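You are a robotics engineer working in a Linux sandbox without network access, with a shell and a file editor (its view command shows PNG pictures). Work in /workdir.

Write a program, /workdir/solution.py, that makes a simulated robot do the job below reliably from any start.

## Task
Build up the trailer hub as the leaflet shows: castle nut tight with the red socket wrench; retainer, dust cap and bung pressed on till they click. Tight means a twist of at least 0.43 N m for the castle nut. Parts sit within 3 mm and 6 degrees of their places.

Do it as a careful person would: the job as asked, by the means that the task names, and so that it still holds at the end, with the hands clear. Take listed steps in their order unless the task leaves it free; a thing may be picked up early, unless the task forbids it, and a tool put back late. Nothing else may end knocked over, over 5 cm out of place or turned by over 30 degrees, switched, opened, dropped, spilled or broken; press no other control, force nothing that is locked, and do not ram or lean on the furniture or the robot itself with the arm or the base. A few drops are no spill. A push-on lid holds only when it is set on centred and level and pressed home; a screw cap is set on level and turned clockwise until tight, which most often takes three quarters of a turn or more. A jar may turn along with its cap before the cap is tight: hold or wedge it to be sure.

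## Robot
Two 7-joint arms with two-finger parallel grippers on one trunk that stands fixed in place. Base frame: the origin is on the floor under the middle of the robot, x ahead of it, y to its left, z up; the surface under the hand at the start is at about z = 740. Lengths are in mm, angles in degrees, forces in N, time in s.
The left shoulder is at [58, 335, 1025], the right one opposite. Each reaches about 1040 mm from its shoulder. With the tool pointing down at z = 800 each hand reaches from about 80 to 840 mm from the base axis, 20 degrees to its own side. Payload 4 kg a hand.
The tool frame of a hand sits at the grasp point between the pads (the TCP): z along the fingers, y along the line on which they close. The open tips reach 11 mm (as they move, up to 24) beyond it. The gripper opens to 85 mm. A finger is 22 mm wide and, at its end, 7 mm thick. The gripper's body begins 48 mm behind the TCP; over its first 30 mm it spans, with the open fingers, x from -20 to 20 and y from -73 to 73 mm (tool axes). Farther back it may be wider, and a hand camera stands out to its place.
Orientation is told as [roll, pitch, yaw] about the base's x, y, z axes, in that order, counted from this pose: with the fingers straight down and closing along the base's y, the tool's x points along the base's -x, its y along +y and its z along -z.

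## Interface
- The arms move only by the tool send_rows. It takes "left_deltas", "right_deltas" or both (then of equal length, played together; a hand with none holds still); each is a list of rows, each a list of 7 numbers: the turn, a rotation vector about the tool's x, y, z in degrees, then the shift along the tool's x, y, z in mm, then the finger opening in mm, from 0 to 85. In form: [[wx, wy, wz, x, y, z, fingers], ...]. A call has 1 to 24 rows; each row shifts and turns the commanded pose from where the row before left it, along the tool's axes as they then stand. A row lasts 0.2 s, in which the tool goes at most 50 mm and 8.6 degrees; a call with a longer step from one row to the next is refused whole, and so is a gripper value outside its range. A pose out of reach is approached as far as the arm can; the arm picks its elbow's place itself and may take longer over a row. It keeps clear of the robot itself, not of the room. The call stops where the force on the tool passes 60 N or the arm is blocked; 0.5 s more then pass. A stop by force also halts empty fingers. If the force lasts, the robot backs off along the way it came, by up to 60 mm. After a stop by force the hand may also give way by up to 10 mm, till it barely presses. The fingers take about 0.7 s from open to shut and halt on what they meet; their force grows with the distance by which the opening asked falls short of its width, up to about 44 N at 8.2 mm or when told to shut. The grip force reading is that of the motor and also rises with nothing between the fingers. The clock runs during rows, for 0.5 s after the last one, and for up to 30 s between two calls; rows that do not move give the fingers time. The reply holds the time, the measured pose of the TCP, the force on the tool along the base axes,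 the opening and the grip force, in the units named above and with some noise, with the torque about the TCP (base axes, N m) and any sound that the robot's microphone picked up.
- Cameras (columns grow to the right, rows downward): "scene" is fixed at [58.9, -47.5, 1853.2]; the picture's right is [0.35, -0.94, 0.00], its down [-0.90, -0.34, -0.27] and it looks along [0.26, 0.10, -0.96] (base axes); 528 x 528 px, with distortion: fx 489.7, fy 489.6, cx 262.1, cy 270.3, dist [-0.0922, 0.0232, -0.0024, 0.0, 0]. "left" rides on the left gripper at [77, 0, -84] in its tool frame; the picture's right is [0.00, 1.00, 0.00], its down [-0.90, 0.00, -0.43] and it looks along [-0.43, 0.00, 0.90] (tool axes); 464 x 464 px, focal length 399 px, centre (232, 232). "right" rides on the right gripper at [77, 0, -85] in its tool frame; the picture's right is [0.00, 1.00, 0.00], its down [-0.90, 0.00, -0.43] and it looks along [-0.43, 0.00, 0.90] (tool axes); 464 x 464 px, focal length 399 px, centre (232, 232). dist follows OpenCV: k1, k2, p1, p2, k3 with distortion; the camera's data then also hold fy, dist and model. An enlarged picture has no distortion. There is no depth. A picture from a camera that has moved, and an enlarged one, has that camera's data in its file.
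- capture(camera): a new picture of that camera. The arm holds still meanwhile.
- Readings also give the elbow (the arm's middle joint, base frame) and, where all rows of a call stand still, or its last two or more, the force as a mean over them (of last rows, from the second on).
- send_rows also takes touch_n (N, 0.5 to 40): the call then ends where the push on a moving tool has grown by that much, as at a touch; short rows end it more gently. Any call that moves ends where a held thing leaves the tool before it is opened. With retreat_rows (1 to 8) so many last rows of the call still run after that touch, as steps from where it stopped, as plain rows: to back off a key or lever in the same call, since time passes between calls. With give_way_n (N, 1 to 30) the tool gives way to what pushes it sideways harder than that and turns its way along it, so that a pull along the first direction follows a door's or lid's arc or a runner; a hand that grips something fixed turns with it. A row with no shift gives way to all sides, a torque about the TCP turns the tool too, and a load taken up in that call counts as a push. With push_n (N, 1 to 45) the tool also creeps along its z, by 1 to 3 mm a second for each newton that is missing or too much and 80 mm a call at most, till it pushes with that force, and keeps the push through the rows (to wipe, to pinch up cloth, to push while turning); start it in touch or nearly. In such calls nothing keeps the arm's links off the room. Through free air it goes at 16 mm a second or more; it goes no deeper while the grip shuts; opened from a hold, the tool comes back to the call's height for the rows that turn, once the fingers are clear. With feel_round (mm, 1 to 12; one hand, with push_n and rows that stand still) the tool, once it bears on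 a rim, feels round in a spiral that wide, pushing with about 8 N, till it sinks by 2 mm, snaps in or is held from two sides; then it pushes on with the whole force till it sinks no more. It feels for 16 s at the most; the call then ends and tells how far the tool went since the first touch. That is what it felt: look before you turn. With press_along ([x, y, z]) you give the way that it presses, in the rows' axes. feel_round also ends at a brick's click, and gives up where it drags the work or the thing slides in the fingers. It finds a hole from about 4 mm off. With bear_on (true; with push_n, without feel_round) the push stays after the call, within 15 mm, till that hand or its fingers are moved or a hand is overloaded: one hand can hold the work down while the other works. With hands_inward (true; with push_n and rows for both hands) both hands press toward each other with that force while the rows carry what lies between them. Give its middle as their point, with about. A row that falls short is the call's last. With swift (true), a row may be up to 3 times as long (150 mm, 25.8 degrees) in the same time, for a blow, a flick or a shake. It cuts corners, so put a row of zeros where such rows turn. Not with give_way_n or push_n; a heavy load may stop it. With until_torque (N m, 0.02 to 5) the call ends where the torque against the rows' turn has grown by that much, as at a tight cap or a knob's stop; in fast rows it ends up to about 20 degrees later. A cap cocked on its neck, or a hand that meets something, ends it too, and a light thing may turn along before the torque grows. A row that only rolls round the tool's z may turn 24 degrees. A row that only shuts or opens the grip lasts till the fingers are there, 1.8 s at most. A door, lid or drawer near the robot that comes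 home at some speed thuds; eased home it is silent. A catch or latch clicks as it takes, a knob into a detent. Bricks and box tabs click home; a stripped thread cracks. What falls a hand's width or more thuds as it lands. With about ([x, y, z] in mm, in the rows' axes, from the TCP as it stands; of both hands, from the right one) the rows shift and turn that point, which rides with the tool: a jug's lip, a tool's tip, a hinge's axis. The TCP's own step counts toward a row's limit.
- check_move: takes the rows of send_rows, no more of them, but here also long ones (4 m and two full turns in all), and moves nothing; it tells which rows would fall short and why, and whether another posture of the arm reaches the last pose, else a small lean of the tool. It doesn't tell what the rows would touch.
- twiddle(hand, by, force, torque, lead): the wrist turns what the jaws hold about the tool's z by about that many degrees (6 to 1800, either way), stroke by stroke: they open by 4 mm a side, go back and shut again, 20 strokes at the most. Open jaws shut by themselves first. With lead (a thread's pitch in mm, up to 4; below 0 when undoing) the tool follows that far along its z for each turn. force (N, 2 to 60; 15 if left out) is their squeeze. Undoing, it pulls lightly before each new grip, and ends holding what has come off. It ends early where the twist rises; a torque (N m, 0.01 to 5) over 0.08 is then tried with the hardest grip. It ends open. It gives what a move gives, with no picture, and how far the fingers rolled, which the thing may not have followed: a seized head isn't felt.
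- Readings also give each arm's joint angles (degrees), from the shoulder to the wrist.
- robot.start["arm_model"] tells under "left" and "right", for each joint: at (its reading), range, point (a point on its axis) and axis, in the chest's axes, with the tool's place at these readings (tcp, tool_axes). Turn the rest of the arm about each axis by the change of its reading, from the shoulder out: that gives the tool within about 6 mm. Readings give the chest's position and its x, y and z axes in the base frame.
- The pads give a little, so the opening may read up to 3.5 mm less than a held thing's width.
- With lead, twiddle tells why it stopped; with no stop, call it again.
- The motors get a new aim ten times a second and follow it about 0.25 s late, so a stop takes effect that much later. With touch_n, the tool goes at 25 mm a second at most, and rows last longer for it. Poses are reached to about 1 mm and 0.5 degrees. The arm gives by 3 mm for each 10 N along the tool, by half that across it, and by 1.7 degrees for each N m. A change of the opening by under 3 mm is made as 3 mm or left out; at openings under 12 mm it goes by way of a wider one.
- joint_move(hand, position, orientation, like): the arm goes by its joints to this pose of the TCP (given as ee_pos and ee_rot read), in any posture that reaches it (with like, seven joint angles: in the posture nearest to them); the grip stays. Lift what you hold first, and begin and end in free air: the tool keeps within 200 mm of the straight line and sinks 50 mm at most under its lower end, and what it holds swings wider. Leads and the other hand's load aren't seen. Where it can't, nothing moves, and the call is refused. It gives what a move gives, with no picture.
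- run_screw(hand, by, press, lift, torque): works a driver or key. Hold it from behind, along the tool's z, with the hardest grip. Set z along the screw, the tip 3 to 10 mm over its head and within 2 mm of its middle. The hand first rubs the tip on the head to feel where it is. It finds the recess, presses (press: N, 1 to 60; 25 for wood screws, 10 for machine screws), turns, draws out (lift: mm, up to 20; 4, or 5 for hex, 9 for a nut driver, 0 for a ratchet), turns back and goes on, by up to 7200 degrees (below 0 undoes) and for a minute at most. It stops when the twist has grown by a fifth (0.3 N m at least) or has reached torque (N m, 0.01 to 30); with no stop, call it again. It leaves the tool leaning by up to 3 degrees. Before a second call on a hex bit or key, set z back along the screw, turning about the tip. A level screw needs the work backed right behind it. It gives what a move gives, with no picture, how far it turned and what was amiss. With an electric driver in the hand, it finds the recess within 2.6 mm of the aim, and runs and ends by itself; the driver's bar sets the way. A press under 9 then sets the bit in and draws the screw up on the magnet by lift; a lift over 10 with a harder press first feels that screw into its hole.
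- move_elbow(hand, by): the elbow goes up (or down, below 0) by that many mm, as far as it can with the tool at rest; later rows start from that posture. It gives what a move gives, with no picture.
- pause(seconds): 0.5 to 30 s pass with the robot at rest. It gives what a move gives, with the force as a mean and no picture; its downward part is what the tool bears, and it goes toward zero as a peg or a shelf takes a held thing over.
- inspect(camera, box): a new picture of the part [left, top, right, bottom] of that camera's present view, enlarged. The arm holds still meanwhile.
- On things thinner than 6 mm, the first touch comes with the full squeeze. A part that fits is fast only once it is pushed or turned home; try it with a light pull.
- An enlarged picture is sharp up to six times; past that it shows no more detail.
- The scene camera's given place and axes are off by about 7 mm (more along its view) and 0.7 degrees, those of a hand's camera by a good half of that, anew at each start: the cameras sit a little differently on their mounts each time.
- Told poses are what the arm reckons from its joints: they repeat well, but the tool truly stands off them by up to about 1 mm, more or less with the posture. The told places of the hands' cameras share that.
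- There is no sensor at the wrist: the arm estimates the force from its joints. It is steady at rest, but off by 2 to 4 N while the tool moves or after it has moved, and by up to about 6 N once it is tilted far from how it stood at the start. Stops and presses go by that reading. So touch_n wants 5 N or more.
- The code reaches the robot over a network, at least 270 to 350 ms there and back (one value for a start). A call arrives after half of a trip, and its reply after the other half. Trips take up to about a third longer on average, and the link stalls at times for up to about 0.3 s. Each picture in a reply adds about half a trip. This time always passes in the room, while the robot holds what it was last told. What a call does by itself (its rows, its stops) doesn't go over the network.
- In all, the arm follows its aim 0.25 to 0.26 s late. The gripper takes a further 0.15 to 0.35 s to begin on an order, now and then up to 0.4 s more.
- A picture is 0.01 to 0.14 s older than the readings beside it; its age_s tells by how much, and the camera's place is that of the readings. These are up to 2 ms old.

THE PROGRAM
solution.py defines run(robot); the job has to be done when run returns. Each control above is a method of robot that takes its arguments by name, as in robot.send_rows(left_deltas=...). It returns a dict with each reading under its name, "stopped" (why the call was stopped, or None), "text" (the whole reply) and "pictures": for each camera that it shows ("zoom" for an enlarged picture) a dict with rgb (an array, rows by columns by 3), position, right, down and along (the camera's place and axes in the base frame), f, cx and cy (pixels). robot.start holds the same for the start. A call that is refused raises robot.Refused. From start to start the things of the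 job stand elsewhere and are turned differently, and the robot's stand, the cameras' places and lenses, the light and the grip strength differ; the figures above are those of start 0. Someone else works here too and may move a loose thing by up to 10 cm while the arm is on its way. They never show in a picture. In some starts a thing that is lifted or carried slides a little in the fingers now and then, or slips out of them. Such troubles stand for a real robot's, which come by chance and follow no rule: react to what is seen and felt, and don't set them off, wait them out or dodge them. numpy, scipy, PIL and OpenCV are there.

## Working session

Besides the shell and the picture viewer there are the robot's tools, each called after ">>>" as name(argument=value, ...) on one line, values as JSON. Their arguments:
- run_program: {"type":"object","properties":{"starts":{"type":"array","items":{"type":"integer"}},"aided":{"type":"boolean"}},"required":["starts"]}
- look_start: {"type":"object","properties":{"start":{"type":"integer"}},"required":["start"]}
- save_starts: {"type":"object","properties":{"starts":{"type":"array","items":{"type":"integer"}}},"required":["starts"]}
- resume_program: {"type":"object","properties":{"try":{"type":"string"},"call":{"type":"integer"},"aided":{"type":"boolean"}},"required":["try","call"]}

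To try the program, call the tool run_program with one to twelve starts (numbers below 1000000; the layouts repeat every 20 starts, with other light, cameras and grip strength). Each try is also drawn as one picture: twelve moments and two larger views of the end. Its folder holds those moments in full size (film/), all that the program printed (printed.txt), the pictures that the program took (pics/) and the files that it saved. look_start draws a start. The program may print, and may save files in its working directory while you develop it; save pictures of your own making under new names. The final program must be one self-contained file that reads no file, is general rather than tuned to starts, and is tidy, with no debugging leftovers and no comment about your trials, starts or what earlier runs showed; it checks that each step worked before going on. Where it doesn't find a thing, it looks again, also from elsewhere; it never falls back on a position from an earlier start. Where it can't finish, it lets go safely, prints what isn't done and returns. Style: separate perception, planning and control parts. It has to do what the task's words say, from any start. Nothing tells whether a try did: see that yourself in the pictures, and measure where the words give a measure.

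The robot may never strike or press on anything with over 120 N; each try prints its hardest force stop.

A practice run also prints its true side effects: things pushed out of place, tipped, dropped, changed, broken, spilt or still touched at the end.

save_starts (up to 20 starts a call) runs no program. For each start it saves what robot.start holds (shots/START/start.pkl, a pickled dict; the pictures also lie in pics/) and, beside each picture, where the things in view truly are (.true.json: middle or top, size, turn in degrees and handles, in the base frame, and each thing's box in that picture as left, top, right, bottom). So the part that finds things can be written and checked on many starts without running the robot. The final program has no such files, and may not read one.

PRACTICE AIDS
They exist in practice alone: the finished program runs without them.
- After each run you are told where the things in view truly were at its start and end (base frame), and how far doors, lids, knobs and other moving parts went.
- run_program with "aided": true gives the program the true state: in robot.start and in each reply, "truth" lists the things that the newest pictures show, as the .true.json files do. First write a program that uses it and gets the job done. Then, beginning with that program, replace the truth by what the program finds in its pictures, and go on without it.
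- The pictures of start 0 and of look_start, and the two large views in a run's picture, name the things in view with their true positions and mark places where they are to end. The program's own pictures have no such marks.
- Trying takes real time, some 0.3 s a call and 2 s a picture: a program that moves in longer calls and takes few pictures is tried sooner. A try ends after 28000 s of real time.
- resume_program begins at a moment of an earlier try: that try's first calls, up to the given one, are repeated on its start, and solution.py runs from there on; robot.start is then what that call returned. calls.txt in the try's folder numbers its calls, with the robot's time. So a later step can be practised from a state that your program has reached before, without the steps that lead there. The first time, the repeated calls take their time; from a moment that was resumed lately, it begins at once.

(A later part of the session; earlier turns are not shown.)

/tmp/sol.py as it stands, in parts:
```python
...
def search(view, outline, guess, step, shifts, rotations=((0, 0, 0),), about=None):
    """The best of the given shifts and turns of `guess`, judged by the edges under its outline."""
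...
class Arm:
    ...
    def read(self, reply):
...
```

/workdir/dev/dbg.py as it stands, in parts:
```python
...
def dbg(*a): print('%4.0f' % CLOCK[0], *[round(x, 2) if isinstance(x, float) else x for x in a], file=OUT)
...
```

>>> run_program(starts=[0,4,6,7,8,9,10,12,14,16,17,18], aided=true)

```text
start 0: the program ran to its end; ended at 1036 s after 438 calls; force stops 0; side effects: none; picture: runs/048_start0/film.png
truly, at the start (base frame, mm): grease seal middle [604.0, 178.0, 744.0], turned 43.0 degrees; large bearing middle [652.0, 421.0, 747.0], turned 26.0 degrees; hub casting middle [384.0, 294.0, 775.0], turned -169.0 degrees; small bearing middle [601.0, 302.0, 747.0], turned -155.0 degrees; spindle washer middle [370.0, 10.0, 760.0], turned -90.0 degrees; castle nut middle [279.0, 25.0, 747.0], turned 102.0 degrees; nut retainer middle [296.0, -225.0, 746.0], turned 55.0 degrees; dust cap middle [341.0, 102.0, 759.0], turned -121.0 degrees; rubber bung middle [514.0, 10.0, 747.0], turned -176.0 degrees; red socket wrench middle [552.0, -115.0, 779.0], turned -115.0 degrees; trailer hub leaflet middle [779.0, 132.0, 873.0], turned -83.0 degrees
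truly, at the end (base frame, mm): hub casting middle [480.0, 150.0, 825.0], turned 180.0 degrees; small bearing middle [601.0, 302.0, 747.0], turned -155.0 degrees; spindle washer middle [370.0, 10.0, 760.0], turned -90.0 degrees; castle nut middle [279.0, 25.0, 747.0], turned 102.0 degrees; nut retainer middle [297.0, -226.0, 746.0], turned -89.0 degrees; dust cap middle [341.0, 102.0, 759.0], turned -121.0 degrees; rubber bung middle [514.0, 10.0, 747.0], turned -176.0 degrees
nut retainer ok 364
nut retainer ok 339

start 4: the program ran to its end; ended at 999 s after 424 calls; force stops 0; side effects: none; picture: runs/048_start4/film.png
truly, at the start (base frame, mm): grease seal middle [396.0, 99.0, 744.0], turned 150.0 degrees; large bearing middle [388.0, -45.0, 747.0], turned 68.0 degrees; hub casting middle [472.0, 335.0, 775.0], turned 36.0 degrees; small bearing middle [485.0, 169.0, 747.0], turned 5.0 degrees; spindle washer middle [420.0, -140.0, 760.0], turned -90.0 degrees; castle nut middle [371.0, -218.0, 747.0], turned 163.0 degrees; nut retainer middle [573.0, -216.0, 746.0], turned 108.0 degrees; dust cap middle [481.0, -246.0, 759.0], turned -21.0 degrees; rubber bung middle [573.0, -145.0, 747.0], turned 88.0 degrees; red socket wrench middle [537.0, -368.0, 779.0], turned -104.0 degrees
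truly, at the end (base frame, mm): hub casting middle [530.0, 0.0, 825.0], turned 0.0 degrees; small bearing middle [485.0, 169.0, 747.0], turned 5.0 degrees; spindle washer middle [420.0, -140.0, 760.0], turned 3.0 degrees; castle nut middle [371.0, -218.0, 747.0], turned 163.0 degrees; nut retainer middle [574.0, -215.0, 746.0], turned -102.0 degrees; dust cap middle [481.0, -246.0, 759.0], turned -21.0 degrees; rubber bung middle [573.0, -145.0, 747.0], turned 88.0 degrees; red socket wrench middle [537.0, -368.0, 779.0], turned -104.0 degrees
nut retainer ok 261
nut retainer ok 233
spindle washer ok 187

start 6: the program ran to its end; ended at 1024 s after 457 calls; force stops 0; side effects: none; picture: runs/048_start6/film.png
truly, at the start (base frame, mm): grease seal middle [368.0, 46.0, 744.0], turned -139.0 degrees; large bearing middle [483.0, 178.0, 747.0], turned -71.0 degrees; hub casting middle [525.0, 337.0, 775.0], turned 174.0 degrees; small bearing middle [414.0, 161.0, 747.0], turned 64.0 degrees; spindle washer middle [420.0, -90.0, 760.0], turned -90.0 degrees; castle nut middle [595.0, -128.0, 747.0], turned -70.0 degrees; nut retainer middle [389.0, -249.0, 746.0], turned 130.0 degrees; dust cap middle [482.0, -233.0, 759.0], turned -149.0 degrees; rubber bung middle [354.0, -122.0, 747.0], turned 136.0 degrees; red socket wrench middle [637.0, -283.0, 779.0], turned -97.0 degrees
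truly, at the end (base frame, mm): hub casting middle [530.0, 49.0, 825.0], turned -180.0 degrees; small bearing middle [415.0, 161.0, 747.0], turned 77.0 degrees; spindle washer middle [420.0, -91.0, 760.0], turned -35.0 degrees; nut retainer middle [390.0, -249.0, 746.0], turned -143.0 degrees
nut retainer ok 230
castle nut slip
rubber bung slip
small bearing ok 231
spindle washer ok 176

start 7: the program ran to its end; ended at 1049 s after 496 calls; force stops 0; side effects: none; picture: runs/048_start7/film.png
truly, at the start (base frame, mm): grease seal middle [332.0, -4.0, 744.0], turned -108.0 degrees; large bearing middle [403.0, 82.0, 747.0], turned -60.0 degrees; hub casting middle [538.0, 218.0, 775.0], turned 77.0 degrees; small bearing middle [404.0, 272.0, 747.0], turned 67.0 degrees; spindle washer middle [370.0, -190.0, 760.0], turned -90.0 degrees; castle nut middle [620.0, -114.0, 747.0], turned 34.0 degrees; nut retainer middle [436.0, -322.0, 746.0], turned -72.0 degrees; dust cap middle [374.0, -427.0, 759.0], turned 113.0 degrees; rubber bung middle [307.0, -105.0, 747.0], turned 136.0 degrees; red socket wrench middle [531.0, -262.0, 779.0], turned -124.0 degrees; trailer hub leaflet middle [773.0, -162.0, 873.0], turned -86.0 degrees
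truly, at the end (base frame, mm): hub casting middle [480.0, -50.0, 825.0], turned 90.0 degrees; small bearing middle [404.0, 272.0, 747.0], turned 67.0 degrees; spindle washer middle [370.0, -190.0, 760.0], turned -173.0 degrees; castle nut middle [620.0, -114.0, 747.0], turned 34.0 degrees; nut retainer middle [437.0, -322.0, 746.0], turned -64.0 degrees; dust cap middle [374.0, -427.0, 759.0], turned 113.0 degrees; rubber bung middle [307.0, -105.0, 747.0], turned 136.0 degrees; red socket wrench middle [590.0, -316.0, 757.0], turned -171.0 degrees
nut retainer ok 316
spindle washer ok 148
nut retainer ok 255

start 8: the program ran to its end; ended at 968 s after 401 calls; force stops 0; side effects: none; picture: runs/048_start8/film.png
truly, at the start (base frame, mm): grease seal middle [393.0, 391.0, 744.0], turned 26.0 degrees; large bearing middle [437.0, 79.0, 747.0], turned 171.0 degrees; hub casting middle [613.0, 269.0, 775.0], turned -44.0 degrees; small bearing middle [581.0, 98.0, 747.0], turned 35.0 degrees; spindle washer middle [420.0, -190.0, 760.0], turned -90.0 degrees; castle nut middle [543.0, -192.0, 747.0], turned -25.0 degrees; nut retainer middle [436.0, -291.0, 746.0], turned 5.0 degrees; dust cap middle [673.0, -107.0, 759.0], turned 62.0 degrees; rubber bung middle [550.0, -442.0, 747.0], turned -129.0 degrees; red socket wrench middle [476.0, -413.0, 779.0], turned -83.0 degrees
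truly, at the end (base frame, mm): hub casting middle [530.0, -50.0, 825.0], turned 0.0 degrees; small bearing middle [581.0, 98.0, 747.0], turned 35.0 degrees; spindle washer middle [420.0, -190.0, 760.0], turned -90.0 degrees; castle nut middle [543.0, -192.0, 747.0], turned -25.0 degrees; nut retainer middle [436.0, -293.0, 746.0], turned -56.0 degrees; dust cap middle [673.0, -107.0, 759.0], turned 62.0 degrees; rubber bung middle [550.0, -442.0, 747.0], turned -129.0 degrees; red socket wrench middle [476.0, -413.0, 779.0], turned -83.0 degrees
nut retainer ok 306
nut retainer ok 323

start 9: the program ran to its end; ended at 918 s after 413 calls; force stops 0; side effects: none; picture: runs/048_start9/film.png
truly, at the start (base frame, mm): grease seal middle [554.0, 64.0, 744.0], turned 62.0 degrees; large bearing middle [380.0, 5.0, 747.0], turned 30.0 degrees; hub casting middle [571.0, 206.0, 775.0], turned 38.0 degrees; small bearing middle [372.0, 248.0, 747.0], turned 147.0 degrees; spindle washer middle [420.0, -240.0, 760.0], turned -90.0 degrees; castle nut middle [396.0, -78.0, 747.0], turned -15.0 degrees; nut retainer middle [340.0, -107.0, 746.0], turned -63.0 degrees; dust cap middle [646.0, -177.0, 759.0], turned 90.0 degrees; rubber bung middle [558.0, -237.0, 747.0], turned 178.0 degrees; red socket wrench middle [581.0, -462.0, 779.0], turned -51.0 degrees
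truly, at the end (base frame, mm): hub casting middle [530.0, -100.0, 825.0], turned 90.0 degrees; small bearing middle [372.0, 248.0, 747.0], turned 147.0 degrees; spindle washer middle [420.0, -240.0, 760.0], turned -90.0 degrees; castle nut middle [403.0, -41.0, 747.0], turned 52.0 degrees; nut retainer middle [341.0, -108.0, 746.0], turned 68.0 degrees; dust cap middle [646.0, -177.0, 759.0], turned 90.0 degrees; rubber bung middle [558.0, -237.0, 747.0], turned 178.0 degrees; red socket wrench middle [581.0, -462.0, 779.0], turned -51.0 degrees
nut retainer ok 261
nut retainer ok 224
castle nut slip

start 10: the program ran to its end; ended at 1303 s after 533 calls; force stops 0; side effects: none; picture: runs/048_start10/film.png
truly, at the start (base frame, mm): grease seal middle [572.0, 166.0, 744.0], turned 101.0 degrees; large bearing middle [270.0, 80.0, 747.0], turned 68.0 degrees; hub casting middle [380.0, 277.0, 775.0], turned -78.0 degrees; small bearing middle [283.0, 156.0, 747.0], turned -166.0 degrees; spindle washer middle [320.0, -40.0, 760.0], turned -90.0 degrees; castle nut middle [438.0, -166.0, 747.0], turned 151.0 degrees; nut retainer middle [299.0, -250.0, 746.0], turned -102.0 degrees; dust cap middle [528.0, -9.0, 759.0], turned -69.0 degrees; rubber bung middle [461.0, -98.0, 747.0], turned 83.0 degrees; red socket wrench middle [563.0, -202.0, 779.0], turned -89.0 degrees
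truly, at the end (base frame, mm): hub casting middle [430.0, 100.0, 825.0], turned -90.0 degrees; small bearing middle [283.0, 156.0, 747.0], turned -166.0 degrees; spindle washer middle [320.0, -40.0, 760.0], turned 22.0 degrees; castle nut middle [438.0, -166.0, 747.0], turned 151.0 degrees; nut retainer middle [392.0, 119.0, 756.0], turned -84.0 degrees; dust cap middle [528.0, -9.0, 759.0], turned -69.0 degrees; rubber bung middle [461.0, -98.0, 747.0], turned 83.0 degrees
spindle washer ok 308
time

start 12: the program ran to its end; ended at 1308 s after 528 calls; force stops 0; side effects: none; picture: runs/048_start12/film.png
truly, at the start (base frame, mm): grease seal middle [516.0, 313.0, 744.0], turned 94.0 degrees; large bearing middle [345.0, 93.0, 747.0], turned -172.0 degrees; hub casting middle [538.0, 497.0, 775.0], turned 84.0 degrees; small bearing middle [319.0, 322.0, 747.0], turned -125.0 degrees; spindle washer middle [370.0, 10.0, 760.0], turned -90.0 degrees; castle nut middle [470.0, -136.0, 747.0], turned -129.0 degrees; nut retainer middle [442.0, -47.0, 746.0], turned 40.0 degrees; dust cap middle [583.0, 48.0, 759.0], turned 121.0 degrees; rubber bung middle [529.0, -57.0, 747.0], turned -55.0 degrees; red socket wrench middle [503.0, -239.0, 779.0], turned -90.0 degrees
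truly, at the end (base frame, mm): large bearing middle [480.0, 150.0, 806.0], turned 150.0 degrees; hub casting middle [480.0, 150.0, 825.0], turned 95.0 degrees; small bearing middle [319.0, 322.0, 747.0], turned -125.0 degrees; spindle washer middle [370.0, 10.0, 760.0], turned -90.0 degrees; castle nut middle [470.0, -136.0, 747.0], turned -129.0 degrees; nut retainer middle [442.0, -47.0, 746.0], turned -113.0 degrees; dust cap middle [583.0, 48.0, 759.0], turned 121.0 degrees; rubber bung middle [517.0, 135.0, 757.0], turned 78.0 degrees; red socket wrench middle [503.0, -239.0, 779.0], turned -90.0 degrees
nut retainer ok 539
time

start 14: the program ran to its end; ended at 925 s after 410 calls; force stops 0; side effects: none; picture: runs/048_start14/film.png
truly, at the start (base frame, mm): grease seal middle [338.0, 186.0, 744.0], turned 111.0 degrees; large bearing middle [389.0, 264.0, 747.0], turned -82.0 degrees; hub casting middle [522.0, 335.0, 775.0], turned -10.0 degrees; small bearing middle [375.0, 504.0, 747.0], turned -94.0 degrees; spindle washer middle [370.0, -40.0, 760.0], turned -90.0 degrees; castle nut middle [565.0, 56.0, 747.0], turned 16.0 degrees; nut retainer middle [523.0, -29.0, 746.0], turned 0.0 degrees; dust cap middle [343.0, 79.0, 759.0], turned -4.0 degrees; rubber bung middle [519.0, -83.0, 747.0], turned -55.0 degrees; red socket wrench middle [482.0, -251.0, 779.0], turned -65.0 degrees
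truly, at the end (base frame, mm): hub casting middle [480.0, 100.0, 825.0], turned 0.0 degrees; small bearing middle [375.0, 504.0, 747.0], turned -179.0 degrees; spindle washer middle [370.0, -41.0, 760.0], turned -173.0 degrees; castle nut middle [565.0, 57.0, 747.0], turned -105.0 degrees; nut retainer middle [523.0, -29.0, 746.0], turned 0.0 degrees; dust cap middle [343.0, 79.0, 759.0], turned -4.0 degrees; rubber bung middle [519.0, -83.0, 747.0], turned -55.0 degrees; red socket wrench middle [482.0, -251.0, 779.0], turned -65.0 degrees
spindle washer ok 195
small bearing ok 243
castle nut ok 182

start 16: the program ran to its end; ended at 435 s after 171 calls; force stops 0; side effects: axle body is still touched; picture: runs/048_start16/film.png
truly, at the start (base frame, mm): grease seal middle [461.0, 157.0, 744.0], turned 108.0 degrees; large bearing middle [262.0, 162.0, 747.0], turned -128.0 degrees; hub casting middle [492.0, 336.0, 775.0], turned -25.0 degrees; small bearing middle [263.0, 368.0, 747.0], turned -81.0 degrees; spindle washer middle [320.0, -140.0, 760.0], turned -90.0 degrees; castle nut middle [281.0, -14.0, 747.0], turned -105.0 degrees; nut retainer middle [316.0, -261.0, 746.0], turned 87.0 degrees; dust cap middle [437.0, -168.0, 759.0], turned -93.0 degrees; rubber bung middle [530.0, -109.0, 747.0], turned 42.0 degrees; red socket wrench middle [478.0, -280.0, 779.0], turned -80.0 degrees; trailer hub leaflet middle [737.0, -18.0, 873.0], turned -104.0 degrees
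truly, at the end (base frame, mm): hub casting middle [429.0, 1.0, 916.0], turned 1.0 degrees; spindle washer middle [320.0, -140.0, 760.0], turned -90.0 degrees; castle nut middle [281.0, -14.0, 747.0], turned -105.0 degrees; nut retainer middle [316.0, -261.0, 746.0], turned 87.0 degrees; dust cap middle [437.0, -168.0, 759.0], turned -93.0 degrees; rubber bung middle [530.0, -109.0, 747.0], turned 42.0 degrees; trailer hub leaflet middle [737.0, -18.0, 873.0], turned -104.0 degrees; red socket wrench middle [478.0, -280.0, 779.0], turned -80.0 degrees
_onto_spindle(self.scene.spindle.yaw + 45 if kind is HUB else None)
    ~~~~~~~~~~~~~~~~~~~~~~~^^^^^^^^^^^^^^^^^^^^^^^^^^^^^^^^^^^^^^^^^^^^^^^^^^^^^^
  File "solution.py", line 2263, in g
    return f(job, *a, **k)
  File "solution.py", line 2020, in lower_onto_spindle
    raise WontFit(f"the {kind.name} doesn't go onto the spindle")
<run_path>.WontFit: the hub casting doesn't go onto the spindle

start 17: the program ran to its end; ended at 952 s after 410 calls; force stops 0; side effects: none; picture: runs/048_start17/film.png
truly, at the start (base frame, mm): grease seal middle [318.0, 99.0, 744.0], turned -26.0 degrees; large bearing middle [323.0, 188.0, 747.0], turned 45.0 degrees; hub casting middle [439.0, 455.0, 775.0], turned 152.0 degrees; small bearing middle [580.0, 125.0, 747.0], turned 93.0 degrees; spindle washer middle [370.0, -140.0, 760.0], turned -90.0 degrees; castle nut middle [303.0, -259.0, 747.0], turned -131.0 degrees; nut retainer middle [468.0, -177.0, 746.0], turned -20.0 degrees; dust cap middle [488.0, 138.0, 759.0], turned 115.0 degrees; rubber bung middle [572.0, -132.0, 747.0], turned -128.0 degrees; red socket wrench middle [557.0, -301.0, 779.0], turned -109.0 degrees
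truly, at the end (base frame, mm): hub casting middle [480.0, 0.0, 825.0], turned 90.0 degrees; small bearing middle [581.0, 127.0, 747.0], turned 161.0 degrees; spindle washer middle [370.0, -140.0, 760.0], turned -90.0 degrees; castle nut middle [302.0, -259.0, 747.0], turned -12.0 degrees; nut retainer middle [468.0, -177.0, 746.0], turned 5.0 degrees; dust cap middle [488.0, 138.0, 759.0], turned 115.0 degrees; rubber bung middle [572.0, -132.0, 747.0], turned -128.0 degrees; red socket wrench middle [557.0, -301.0, 779.0], turned -109.0 degrees
nut retainer ok 234
castle nut ok 192
small bearing ok 205

start 18: the program ran to its end; ended at 937 s after 429 calls; force stops 0; side effects: none; picture: runs/048_start18/film.png
truly, at the start (base frame, mm): grease seal middle [299.0, 479.0, 744.0], turned -147.0 degrees; large bearing middle [494.0, 236.0, 747.0], turned -153.0 degrees; hub casting middle [486.0, 393.0, 775.0], turned -80.0 degrees; small bearing middle [283.0, 103.0, 747.0], turned 3.0 degrees; spindle washer middle [320.0, -40.0, 760.0], turned -90.0 degrees; castle nut middle [519.0, -125.0, 747.0], turned 104.0 degrees; nut retainer middle [314.0, -116.0, 746.0], turned 91.0 degrees; dust cap middle [277.0, 31.0, 759.0], turned 81.0 degrees; rubber bung middle [502.0, -4.0, 747.0], turned 123.0 degrees; red socket wrench middle [456.0, -158.0, 779.0], turned -81.0 degrees
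truly, at the end (base frame, mm): hub casting middle [430.0, 100.0, 825.0], turned -90.0 degrees; small bearing middle [283.0, 103.0, 747.0], turned 85.0 degrees; spindle washer middle [320.0, -40.0, 760.0], turned -9.0 degrees; castle nut middle [519.0, -125.0, 747.0], turned 104.0 degrees; nut retainer middle [314.0, -116.0, 746.0], turned 91.0 degrees; dust cap middle [277.0, 31.0, 759.0], turned 81.0 degrees; rubber bung middle [502.0, -6.0, 747.0], turned -102.0 degrees
rubber bung ok 217
spindle washer ok 201
small bearing ok 194
```

```bash
cd /workdir; awk '/== fit the hub|grasp left \[49/{f=1} f' runs/048_start16/dbg.txt | cut -c1-170 | head -60; echo; awk '/== tuck/{f=1} f' runs/048_start7/dbg.txt | grep -v "fits\|  held\|  hold\|fallen?" | cut -c1-150
```

```text
 253   grasp left [492.9 336.3 740. ] roll 155 lean 0.0 aside 0 gap 140
 262   close 0.88 e(0.9 0.3 0.0 y1 t0) moved [-0.  0.  0.]
 273   gripped [-0.4 -0.   0.3] 56.3 [ 0.5 -0.8  0.7]
 275   carry [830, 825, 825, 825, 825, 825, 825, 825, 845, 909, 970, 970, 970, 970]
 280    held [ 3.  -1.3  0.6] 0.16 swung [ 1.1  0.1 18.9] 0.53 ang 0.2
 280   hold 0.53 [ 1.1  0.1 18.9] e(0.4 -0.6 0.4 y7 t0)
 293   lowered 69.4 [ -0.4   0.3 -79.6] [ 0.5  0.6 -4.7]
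 312   felt 69.7 [  0.7  -0.2 -79.3] [-0.4 -0.5 -5.2]
 331   felt 69.8 [  0.2  -1.5 -79.2] [ 1.2 -0.2 -5.8]
 334    held [2.  0.6 5.1] 0.12 swung [ 5.9 -0.4 15.5] 0.45 ang 2.5
 334   hold 0.45 [ 5.9 -0.4 15.5] e(4.3 -0.5 3.3 y15 t1)
 341   lowered 69.8 [ -0.2   0.4 -79.2] [ 1.1  0.1 -5.5]
 360   felt 69.8 [  1.1  -0.5 -79.2] [-1.8  1.1 -5.1]
 379   felt 69.4 [ -0.3   1.2 -79.6] [ 1.1 -4.1 -2.4]
 382    held [ 3.1  1.  -0.8] 0.0 swung [ 6.8 -0.5 16.2] 0.44 ang 3.1
 382   hold 0.44 [ 6.8 -0.5 16.2] e(4.8 -0.1 3.8 y14 t1)
 394   lowered 69.4 [ -0.2  -0.1 -79.6] [ 1.7 -1.9 -7. ]
 413   felt 69.3 [ -0.9   0.1 -79.7] [ 1.6 -0.6 -7.5]
 432   felt 69.2 [ -1.5   1.2 -79.8] [ 1.5 -2.6 -5.3]
 435 Traceback (most recent call last):
  File "solution.py", line 2277, in run
    try: main(Spy(robot))
         ~~~~^^^^^^^^^^^^
  File "solution.py", line 2311, in main
    for k in PARTS[:3]: job.fit(k)
                        ~~~~~~~^^^
  File "solution.py", line 2263, in g
    return f(job, *a, **k)
  File "solution.py", line 2104, in fit
    self.put_on(kind)
    ~~~~~~~~~~~^^^^^^
  File "solution.py", line 2044, in put_on
    self.lower_onto_spindle(self.scene.spindle.yaw + 45 if kind is HUB else None)
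    ~~~~~~~~~~~~~~~~~~~~~~~^^^^^^^^^^^^^^^^^^^^^^^^^^^^^^^^^^^^^^^^^^^^^^^^^^^^^^
  File "solution.py", line 2263, in g
    return f(job, *a, **k)
  File "solution.py", line 2020, in lower_onto_spindle
    raise WontFit(f"the {kind.name} doesn't go onto the spindle")
<run_path>.WontFit: the hub casting doesn't go onto the spindle


 326 == tuck nut retainer
 326   grasp right [ 438.8 -322.7  740. ] roll 180 lean 0.0 aside 0 gap 40
 338   grasp right [ 435.9 -320.3  740. ] roll 180 lean 0.0 aside 0 gap 38
 348   close 0.97 e(-0.0 1.7 0.0 t0) moved [0. 0. 0.]
 359   gripped [-0.1  0.   0.4] 32.8 [-1.3  0.4  2.3]
 361   carry [878, 898, 922, 947, 971, 975, 975, 975, 975, 975, 975, 975, 975, 975]
 378 TUCK nut retainer r 63 az -92 [-1.   0.9 -0.4]
 433   fetch right r 46 az -105 from -110 roll 140 lean 45.0 merit -25 open 42
 467   pinched [-0.2 -0.1 -0.3] 33.6 [-3.6  1.1  6. ]
 472   carry [975, 975, 975, 975, 975, 975, 975, 975, 975, 975, 975, 975, 975, 975]
 489   carry fell short [ 549.3 -304.2  798.4] [-48.3  69.1 -52.1  85.7   5.5  55.2 106.5]
 496   set down 32.9 [-1.2 -0.7  8.3]
 508   tip right 180 roll 121 -36.0 90.0
 521   close 0.82 e(-0.1 1.6 0.0 t180) moved [-0.5  0.   0. ]
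 536   gripped [-0.2  0.3  0.2] 33.9 [ 0.6 -2.6 -0.4]
 546   set down 0.9 [-0.6  0.4  7.5]
 557   tip right 90 roll 121 -35.93 89.93
 569   close 0.8 e(-0.0 1.6 0.9 t90) moved [-0.1  0.2  0. ]
 584   gripped [ 0.2 -0.3 -0. ] 32.8 [ 1.1 -2.4  0.3]
 596   set down 7.9 [-1.1 -0.5  3.8]
 606   grasp right [ 509.9 -299.7  740. ] roll 180 lean 0.0 aside 0 gap 81
 619   close 0.98 e(0.1 1.3 0.0 t0) moved [ 0.2 -0.1  0. ]
 625   gripped [ 0.2  0.3 -0.1] 32.8 [-1.5 -1.   0.7]
 627   carry [865, 865, 865, 865, 865, 865, 865, 865, 865, 865, 865, 865, 865, 865]
 636   set down -0.4 [-0.4 -2.1  3.6]
 642 == tuck spindle washer
 642   grasp right [ 369.5 -188.4  758. ] roll 180 lean 0.0 aside 0 gap 31
 644   grasp right [ 369.4 -188.9  758. ] roll 180 lean 0.0 aside 0 gap 32
 654   close 0.93 e(-0.3 1.2 0.0 t0) moved [0.3 0.1 0. ]
 663   gripped [ 0.1 -0.3  0.3] 32.8 [ 0.1 -0.9  1.7]
 665   carry [865, 885, 910, 937, 961, 975, 975, 975, 975, 975, 975, 975, 975, 975]
 681 TUCK spindle washer r 64 az 77 [-0.5 -0.3 -0.6]
 695   fetch right r 71 az 78 from 120 roll 280 lean 45.0 merit 4 open 47
 721   pinched [ 0.7 -0.6  1.5] 32.5 [-0.1 -2.2  4.1]
 725   carry [975, 975, 975, 975, 975, 975, 975, 975, 975, 975, 975, 975, 975, 975]
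 745   set down 0.2 [ 1.2 -0.6  2.1]
 756   grasp right [367.9 131.1 740. ] roll 180 lean 0.0 aside 0 gap 58
 768   close 1.0 e(-0.1 1.2 0.0 t0) moved [-0.1  0.2  0. ]
 773   gripped [1.  0.3 1.7] 32.5 [-1.2 -0.5  3.2]
 775   carry [865, 865, 865, 865, 865, 865, 865, 865, 865, 865, 865, 865, 865, 865]
 784   set down 17.4 [-0.1 -1.1  3.6]
 790 == tuck nut retainer
 790   grasp right [ 435.8 -320.8  740. ] roll 180 lean 0.0 aside 0 gap 38
 792   grasp right [ 436.5 -320.1  740. ] roll 180 lean 0.0 aside 0 gap 38
 803   close 1.0 e(0.2 1.4 0.0 t0) moved [-0.3 -0.4  0. ]
 811   gripped [-0.1 -0.1  0.4] 32.8 [-0.2 -0.8  0.9]
 813   carry [880, 905, 925, 949, 974, 975, 975, 975, 975, 975, 975, 975, 975, 975]
 830 TUCK nut retainer r 61 az -84 [-0.4 -0.4  0.9]
 867   fetch right r 49 az -83 from -100 roll 128 lean 54.0 merit -14 open 42
 897    posture [ 474.4 -164.3  960.1] [ 474.5 -165.4  960. ] [-57.2  57.2 -77.7 114.3   5.4  31.4  73.5]
 920   pinched [-0.1  0.2  0.3] 32.8 [-2.4 -0.7  5.4]
 925   carry [975, 975, 975, 975, 975, 975, 975, 975, 975, 975, 975, 975, 975, 975]
 942   set down 30.2 [-2.6  1.   6.7]
 961   grasp right [ 555.9 -295.5  753.5] roll 166 lean 0.0 aside 0 gap 59
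 973   close 0.68 e(0.2 1.3 0.1 t54) moved [-0.   0.3  0. ]
 986   gripped [-0.1 -0.1  0.2] 33.9 [0.  0.4 0.8]
 988   carry [875, 875, 875, 875, 875, 875, 875, 875, 875, 875, 875, 875, 875, 875]
 995   set down 20.1 [-0.3 -0.2  3.6]
1006   grasp right [ 545.5 -280.9  740. ] roll 180 lean 0.0 aside 0 gap 60
1017   close 0.97 e(-0.7 0.9 0.0 t0) moved [-0.2 -0.1  0. ]
1028   gripped [-0.1 -0.1 -0.3] 33.6 [-0.4 -1.9  2.3]
1030   carry [865, 865, 865, 865, 865, 865, 865, 865, 865, 865, 865, 865, 865, 865]
1038   set down -0.4 [ 0.2 -0.9  2.6]
```

View /workdir/runs/048_start16/film.png

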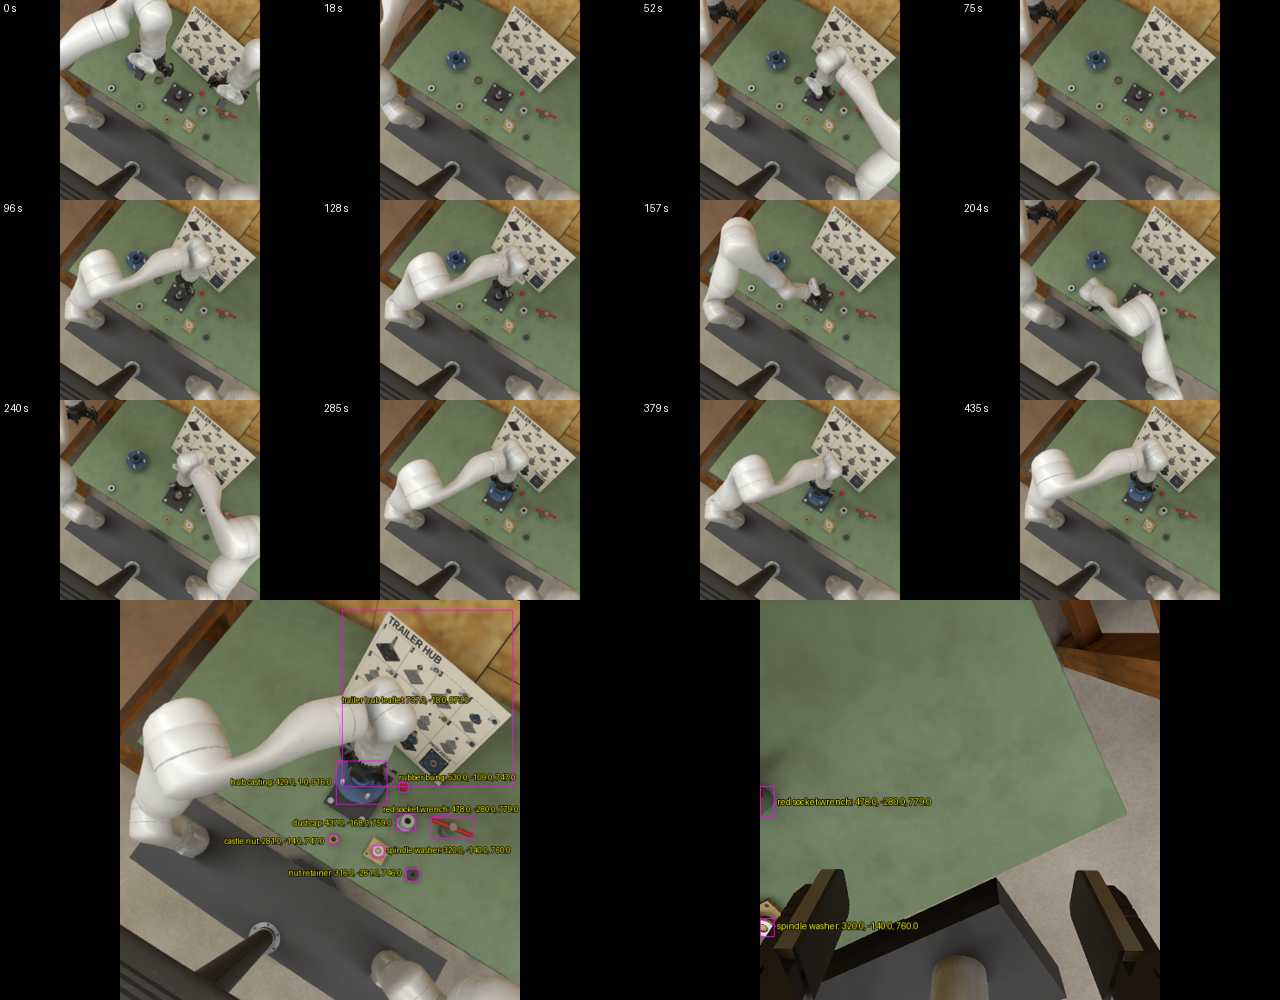

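```bash
cd /workdir; grep -h "^ *[0-9]* survey" runs/048_start7/dbg.txt | cut -c1-260; python3 - <<'E'
import glob,re,collections
n=0;miss=collections.Counter();low=collections.defaultdict(list)
for f in sorted(glob.glob('/workdir/runs/0[34][0-9]_*/dbg.txt')):
    L=open(f).read().splitlines()
    s=[l for l in L if ' survey [' in l]
    if s:
        n+=1; d=dict(re.findall(r"\('([a-z ]+)', ([\d.]+)\)",s[0]))
        for k in ('grease','large ','hub ca','small ','spindl','castle','nut re','dust c','rubber','red so'):
            if k not in d: miss[k]+=1; print('missing',k,f.split('/')[-2])
            else: low[k].append(float(d[k]))
    kind=''
    for i,l in enumerate(L):
        if '==' in l: kind=l.split('==')[1]
        m=re.search(r' hold ([\d.]+) \[(.*?)\] (.*)',l)
        if m:
            v=[float(x) for x in m[2].split()]
            if (max(map(abs,v))>3 or float(m[1])<0.6) and int(f.split('/')[-2][:3])>=36: print('   ',f.split('/')[-2],kind[:24],l[:70],'|',L[i-1][8:].strip()[:80])
print(n,miss); print({k:sorted(v)[:4] for k,v in low.items()})
E
```

```text
  34 survey [('spindl', 1.0), ('castle', 0.99), ('hub ca', 0.98), ('nut re', 0.97), ('rubber', 0.96), ('grease', 0.95), ('dust c', 0.85), ('small ', 0.78), ('large ', 0.68)]
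missing grease 033_start0
missing large  033_start0
missing hub ca 033_start0
missing small  033_start0
missing spindl 033_start0
missing castle 033_start0
missing nut re 033_start0
missing dust c 033_start0
missing rubber 033_start0
missing red so 033_start0
missing grease 033_start1
missing large  033_start1
missing hub ca 033_start1
missing small  033_start1
missing spindl 033_start1
missing castle 033_start1
missing nut re 033_start1
missing dust c 033_start1
missing rubber 033_start1
missing red so 033_start1
missing grease 033_start2
missing large  033_start2
missing hub ca 033_start2
missing small  033_start2
missing spindl 033_start2
missing castle 033_start2
missing nut re 033_start2
missing dust c 033_start2
missing rubber 033_start2
missing red so 033_start2
missing grease 033_start3
missing large  033_start3
missing hub ca 033_start3
missing small  033_start3
missing spindl 033_start3
missing castle 033_start3
missing nut re 033_start3
missing dust c 033_start3
missing rubber 033_start3
missing red so 033_start3
missing grease 033_start5
missing large  033_start5
missing hub ca 033_start5
missing small  033_start5
missing spindl 033_start5
missing castle 033_start5
missing nut re 033_start5
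missing dust c 033_start5
missing rubber 033_start5
missing red so 033_start5
missing grease 033_start6
missing large  033_start6
missing hub ca 033_start6
missing small  033_start6
missing spindl 033_start6
missing castle 033_start6
missing nut re 033_start6
missing dust c 033_start6
missing rubber 033_start6
missing red so 033_start6
missing grease 033_start7
missing large  033_start7
missing hub ca 033_start7
missing small  033_start7
missing spindl 033_start7
missing castle 033_start7
missing nut re 033_start7
missing dust c 033_start7
missing rubber 033_start7
missing red so 033_start7
missing grease 033_start8
missing large  033_start8
missing hub ca 033_start8
missing small  033_start8
missing spindl 033_start8
missing castle 033_start8
missing nut re 033_start8
missing dust c 033_start8
missing rubber 033_start8
missing red so 033_start8
missing red so 038_start7
    041_start10  tighten the castle nut   682   hold 0.27 [-9.9 -1.3 17.4] e(-4.9 1.3 -20.9 y-17 t0) | held [-1.5  1.5 -2.3] 0.0 swung [-9.9 -1.3 17.4] 0.27 ang 20.7
    041_start10  tighten the castle nut   811   hold 0.24 [ 1.9  0.3 12.3] e(-4.1 -12.6 -14.8 y-3 t2) | held [-3. -0. -3.] 0.0 swung [ 1.9  0.3 12.3] 0.24 ang 14.7
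    041_start10  tighten the castle nut   821   hold 0.18 [-7.1 -0.3 10.9] e(-10.8 -2.9 -16.3 y3 t2) | held [-3.   1.5 -0.8] 0.0 swung [-7.1 -0.3 10.9] 0.18 ang 25.1
    041_start10  tighten the castle nut  1008   hold 0.28 [ 8.6 -0.3 11.3] e(4.4 9.0 -11.8 y-23 t2) | held [-1.7 -1.9 -0.5] 0.0 swung [ 8.6 -0.3 11.3] 0.28 ang 4.0
    041_start11  tighten the castle nut   661   hold 0.23 [-1.4  0.6 20. ] e(7.9 -1.7 -19.6 y-9 t0) | held [-1.4  0.8 -3. ] 0.0 swung [-1.4  0.6 20. ] 0.23 ang 8.8
    041_start11  tighten the castle nut   792   hold 0.0 [-2.9 -0.7 -3. ] e(2.3 0.2 3.9 y-13 t0) | held [-2.9 -0.7 -3. ] 0.0 swung [-2.9 -0.7 -3. ] 0.0 ang 0.0
    041_start11  tighten the castle nut   802   hold 0.18 [-3.8  0.7 19.9] e(11.9 -0.5 -20.2 y-15 t1) | held [ 3.  -1.5  3. ] 0.0 swung [-3.8  0.7 19.9] 0.18 ang 12.5
    041_start11  tighten the castle nut   901   hold 0.2 [ 6.7 -0.2 10.2] e(-1.7 8.1 -10.1 y-22 t1) | held [-13.8   2.7  14.6] 0.0 swung [ 6.7 -0.2 10.2] 0.2 ang 2.3
    041_start11  tighten the castle nut   906   hold 0.27 [ 4.1 -0.6 15. ] e(2.3 4.2 -15.7 y-23 t1) | held [-4.4  1.8  7.9] 0.0 swung [ 4.1 -0.6 15. ] 0.27 ang 1.6
    041_start12  tighten the castle nut   715   hold 0.22 [-51.8   8.8  53.7] e(45.8 -7.8 -54.6 y-5 t1) | held [-23.4   4.5  26.5] 0.15 swung [-51.8   8.8  53.7] 0.22 ang 9.5
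    041_start12  tighten the castle nut   838   hold 0.26 [ 4.3 -2.9 15.4] e(-0.5 -15.8 -20.7 y-11 t1) | held [-2.2 -0.8  3. ] 0.0 swung [ 4.3 -2.9 15.4] 0.26 ang 14.4
    041_start12  tighten the castle nut   849   hold 0.32 [ 0.4 -1.4 21.5] e(-9.7 -4.0 -26.9 y-11 t0) | held [-3.  0.  3.] 0.0 swung [ 0.4 -1.4 21.5] 0.32 ang 13.5
    041_start12  tighten the castle nut  1006   hold 0.33 [ 4.5  0.3 12.3] e(-0.9 -2.1 -16.9 y-9 t0) | held [ 0.  -0.8  3. ] 0.0 swung [ 4.5  0.3 12.3] 0.33 ang 8.5
    041_start12  tighten the castle nut  1012   hold 0.33 [-21.1  -0.1  17.8] e(-1.8 -4.7 -25.9 y-19 t1) | held [-1.5  0.7  3. ] 0.0 swung [-21.1  -0.1  17.8] 0.33 ang 26.7
    041_start13  tighten the castle nut   960   hold 0.32 [ 2.5  3.  19.9] e(5.0 -0.2 -20.2 y-14 t0) | held [-3.  -1.5 -2.2] 0.0 swung [ 2.5  3.  19.9] 0.32 ang 6.9
    041_start13  tighten the castle nut  1076   hold 0.31 [ 8.8 -0.6  6.6] e(4.4 6.0 -9.2 y1 t0) | held [-1.4  0.4 -1.5] 0.0 swung [ 8.8 -0.6  6.6] 0.31 ang 24.0
    041_start13  tighten the castle nut  1086   hold 0.3 [ 4.1  3.  17.7] e(1.0 2.3 -17.9 y-15 t0) | held [-2.2 -1.5 -2.2] 0.0 swung [ 4.1  3.  17.7] 0.3 ang 6.8
    041_start13  tighten the castle nut  1206   hold 0.22 [ 1.8  1.7 15.2] e(3.6 -0.9 -14.8 y-25 t0) | held [-1.5 -1.5  3. ] 0.0 swung [ 1.8  1.7 15.2] 0.22 ang 1.3
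    041_start13  tighten the castle nut  1212   hold 0.24 [ 8.9 -0.9  1.8] e(-0.4 1.5 -2.8 y-5 t0) | held [ 0.7 -1.5  1.5] 0.0 swung [ 8.9 -0.9  1.8] 0.24 ang 11.8
    041_start13  fit the rubber bung 1376   hold 1.0 [-3.7  0.4 -0.3] e(-0.7 -1.2 -0.5 t0) | held [-3.7  0.4 -0.3] 1.0 swung [-4.   0.4  0.1] 1.0 ang 0.5
    041_start14  tighten the castle nut   709   hold 0.22 [12.1  0.4 -0.5] e(0.0 0.2 -1.9 y-0 t0) | held [-3.  -0.1 -3. ] 0.0 swung [12.1  0.4 -0.5] 0.22 ang 20.6
    041_start14  tighten the castle nut   893   hold 0.27 [ 5.5  0.5 10.7] e(-0.2 7.9 -13.3 y-10 t0) | held [-0.7 -1.4  3. ] 0.0 swung [ 5.5  0.5 10.7] 0.27 ang 18.2
    041_start14  tighten the castle nut   902   hold 0.27 [11.7  0.   4.8] e(-0.2 -0.3 -7.2 y-9 t1) | held [ 7.9 -1.6 -2. ] 0.0 swung [11.7  0.   4.8] 0.27 ang 17.4
    041_start16  tighten the castle nut   751   hold 0.24 [4.2 2.2 9.8] e(-6.0 6.9 -9.9 y-18 t1) | held [-0.  -1.5 -2.3] 0.0 swung [4.2 2.2 9.8] 0.24 ang 3.3
    041_start16  tighten the castle nut   879   hold 0.27 [-0.9 -1.  16.3] e(-5.2 -11.3 -18.5 y-5 t0) | held [-3.  -0.8 -2.2] 0.0 swung [-0.9 -1.  16.3] 0.27 ang 16.7
    041_start16  tighten the castle nut   890   hold 0.24 [2.9 1.5 8.5] e(-9.1 1.5 -9.4 y-18 t0) | held [-3.   0.7 -2.2] 0.0 swung [2.9 1.5 8.5] 0.24 ang 3.8
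    041_start16  tighten the castle nut  1004   hold 0.23 [ 7.1 -1.5  7.6] e(-14.8 11.7 -9.0 y-23 t1) | held [-2.7  2.   7.8] 0.0 swung [ 7.1 -1.5  7.6] 0.23 ang 14.1
    041_start16  tighten the castle nut  1009   hold 0.25 [ 6.  -0.1 11.3] e(4.0 13.6 -12.9 y-25 t1) | held [-1.5  0.7 -3. ] 0.0 swung [ 6.  -0.1 11.3] 0.25 ang 9.3
    041_start17  tighten the castle nut   700   hold 0.92 [ 3.1 -1.4 -0.4] e(-2.2 -2.7 -0.0 y-0 t0) | held [ 3.1 -1.4 -0.4] 0.92 swung [ 3.1 -1.4 -0.5] 0.94 ang 0.2
    041_start18  tighten the castle nut   694   hold 0.26 [-20.1   0.2  18. ] e(1.3 1.9 -23.8 y-6 t1) | held [ 3.  -1.5  2.2] 0.0 swung [-20.1   0.2  18. ] 0.26 ang 29.9
    041_start18  tighten the castle nut   828   hold 0.0 [-1.5  0.  -3. ] e(0.2 1.9 2.0 y-16 t0) | held [-1.5  0.  -3. ] 0.0 swung [-1.5  0.  -3. ] 0.0 ang 0.0
    041_start18  tighten the castle nut   838   hold 0.16 [ 0.9 -0.6  9.1] e(-12.1 -4.0 -12.5 y-13 t1) | held [-5.2 -0.5  9.4] 0.0 swung [ 0.9 -0.6  9.1] 0.16 ang 17.8
    041_start18  tighten the castle nut   903   hold 0.2 [-0.1  0.2 10.9] e(-10.6 1.8 -13.5 y-14 t0) | held [ 0.6 -0.7  4.8] 0.0 swung [-0.1  0.2 10.9] 0.2 ang 15.9
    041_start18  tighten the castle nut   908   hold 0.24 [ 6.2  0.3 10.1] e(5.3 11.8 -12.0 y-25 t1) | held [-0.7  1.4  5. ] 0.0 swung [ 6.2  0.3 10.1] 0.24 ang 9.5
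    041_start18  fit the rubber bung 1065   hold 0.93 [-3.3  1.3  0.6] e(0.5 -1.2 -0.8 t1) | held [-3.3  1.3  0.6] 0.93 swung [-3.9  1.3  1. ] 0.96 ang 1.0
    041_start2  tighten the castle nut   868   hold 0.93 [ 1.9  0.7 -3.9] e(0.2 -3.2 0.8 y1 t0) | held [ 1.9  0.7 -3.9] 0.93 swung [ 2.1  0.8 -3.2] 0.95 ang 0.9
    041_start6  tighten the castle nut   937   hold 0.81 [ 3.1  0.3 -1. ] e(2.4 1.8 0.8 y1 t1) | held [ 3.1  0.3 -1. ] 0.81 swung [ 3.4  0.5 -0.6] 0.85 ang 0.8
    043_start0  tighten the castle nut  1318   hold 0.9 [ 1.  -0.8 -4.4] e(0.5 -1.5 0.4 y-1 t0) | held [ 1.  -0.8 -4.4] 0.9 swung [ 1.1 -0.7 -4.2] 0.92 ang 0.2
    043_start13  tighten the castle nut  1096   hold 0.92 [ 4.2 -1.7 -0.3] e(-2.0 -3.3 0.1 y2 t0) | held [ 4.2 -1.7 -0.3] 0.92 swung [ 4.2 -1.7 -0.1] 0.91 ang 0.2
    043_start3  tighten the castle nut  1040   hold 0.94 [ 1.8  0.7 19.5] e(-0.6 2.0 -0.0 y-1 t0) | held [-0.8  0.9 -7.4] 0.47 swung [ 1.8  0.7 19.5] 0.94 ang 0.3
    043_start5  fit the castle nut  932   hold 0.98 [-1.3  0.1 -3.4] e(0.3 0.4 0.2 y-1 t0) | held [-1.3  0.1 -3.4] 0.98 swung [-1.5  0.1 -3.3] 0.98 ang 0.3
    043_start7  tighten the castle nut   918   hold 0.93 [-1.4 -0.4 -3.8] e(-0.9 -0.5 1.5 y1 t0) | held [-1.4 -0.4 -3.8] 0.93 swung [-1.  -0.4 -3.1] 0.94 ang 1.3
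    043_start8  tighten the castle nut  1148   hold 0.92 [  1.5   0.5 -10.1] e(0.9 -2.1 -0.3 y0 t0) | held [  1.5   0.5 -10.1] 0.92 swung [  1.5   0.4 -10.4] 0.92 ang 0.4
    043_start9  fit the hub casting  403   hold 0.42 [ 6.9 -1.  17.9] e(4.9 0.3 4.6 y9 t0) | held [1.9 0.7 4. ] 0.2 swung [ 6.9 -1.  17.9] 0.42 ang 3.6
    043_start9  tighten the castle nut  1407   hold 0.84 [ 3.1 -0.5  0.3] e(3.1 1.1 0.6 y0 t0) | held [ 3.1 -0.5  0.3] 0.84 swung [ 3.6 -0.5  1.2] 0.89 ang 1.5
    045_start420  fit the castle nut  527   hold 0.95 [ 0.9 -0.4 -3.8] e(-1.0 0.4 0.6 y0 t0) | held [ 0.9 -0.4 -3.8] 0.95 swung [ 0.8 -0.4 -3.7] 0.95 ang 0.1
    045_start420  fit the rubber bung 1117   hold 0.97 [-3.3  0.5  0.9] e(-0.4 -2.1 -1.4 t1) | held [-3.3  0.5  0.9] 0.97 swung [-3.4  0.5  1. ] 0.97 ang 0.1
    045_start484  tighten the castle nut   850   hold 0.9 [-1.1 -0.7 -4.7] e(-0.9 -0.5 0.5 y0 t1) | held [-1.1 -0.7 -4.7] 0.9 swung [-0.9 -0.7 -4.3] 0.94 ang 0.6
    045_start505  tighten the castle nut   873   hold 0.88 [-0.8  0.8 -7.4] e(-1.2 -1.7 -0.0 y-1 t0) | held [-3.5 -0.5 -3.5] 0.49 swung [-0.8  0.8 -7.4] 0.88 ang 0.9
    045_start527  tighten the castle nut   824   hold 0.97 [-0.2 -1.6 -4.1] e(0.4 -0.6 0.9 y-1 t0) | held [-0.2 -1.6 -4.1] 0.97 swung [-0.2 -1.6 -4.1] 0.95 ang 0.1
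    045_start569  tighten the castle nut   961   hold 0.92 [ 0.5 -1.7  3.3] e(-1.0 0.6 0.0 y-1 t1) | held [-0.  -1.8  2.3] 0.82 swung [ 0.5 -1.7  3.3] 0.92 ang 1.5
    045_start569  fit the nut retainer 1002   hold 0.91 [ 0.   0.1 -4.7] e(0.1 0.3 -0.1 t0) | held [ 0.   0.1 -4.7] 0.91 swung [-0.6  0.  -4.1] 0.93 ang 0.8
    045_start655  tighten the castle nut   987   hold 0.82 [ 3.6 -2.3 -0.2] e(2.9 1.3 0.9 y0 t0) | held [ 3.6 -2.3 -0.2] 0.82 swung [ 4.  -2.2  0.3] 0.86 ang 1.0
    047_start3   203   hold 0.65 [-0.9  0.8  4.9] e(0.4 0.7 -0.2 t5) | held [-0.9  0.8  4.9] 0.65 swung [-1.1  0.9  5.2] 0.73 ang 0.7
missing red so 047_start7
    048_start16   280   hold 0.53 [ 1.1  0.1 18.9] e(0.4 -0.6 0.4 y7 t0) | held [ 3.  -1.3  0.6] 0.16 swung [ 1.1  0.1 18.9] 0.53 ang 0.2
    048_start16   334   hold 0.45 [ 5.9 -0.4 15.5] e(4.3 -0.5 3.3 y15 t1) | held [2.  0.6 5.1] 0.12 swung [ 5.9 -0.4 15.5] 0.45 ang 2.5
    048_start16   382   hold 0.44 [ 6.8 -0.5 16.2] e(4.8 -0.1 3.8 y14 t1) | held [ 3.1  1.  -0.8] 0.0 swung [ 6.8 -0.5 16.2] 0.44 ang 3.1
    048_start6   122   hold 0.52 [-0.6 -0.2  2.4] e(-0.4 1.0 -2.9 t0) | held [-0.6 -0.2  2.4] 0.52 swung [-1.1 -0.2  3. ] 0.61 ang 2.1
missing red so 048_start7
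90 Counter({'red so': 11, 'grease': 8, 'large ': 8, 'hub ca': 8, 'small ': 8, 'spindl': 8, 'castle': 8, 'nut re': 8, 'dust c': 8, 'rubber': 8})
{'grease': [0.81, 0.82, 0.83, 0.84], 'large ': [0.57, 0.57, 0.6, 0.61], 'hub ca': [0.82, 0.84, 0.85, 0.85], 'small ': [0.6, 0.61, 0.61, 0.68], 'spindl': [0.93, 0.96, 0.96, 0.97], 'castle': [0.7, 0.71, 0.72, 0.76], 'nut re': [0.7, 0.74, 0.75, 0.76], 'dust c': [0.74, 0.77, 0.77, 0.78], 'rubber': [0.89, 0.89, 0.9, 0.9], 'red so': [0.31, 0.46, 0.47, 0.48]}
```

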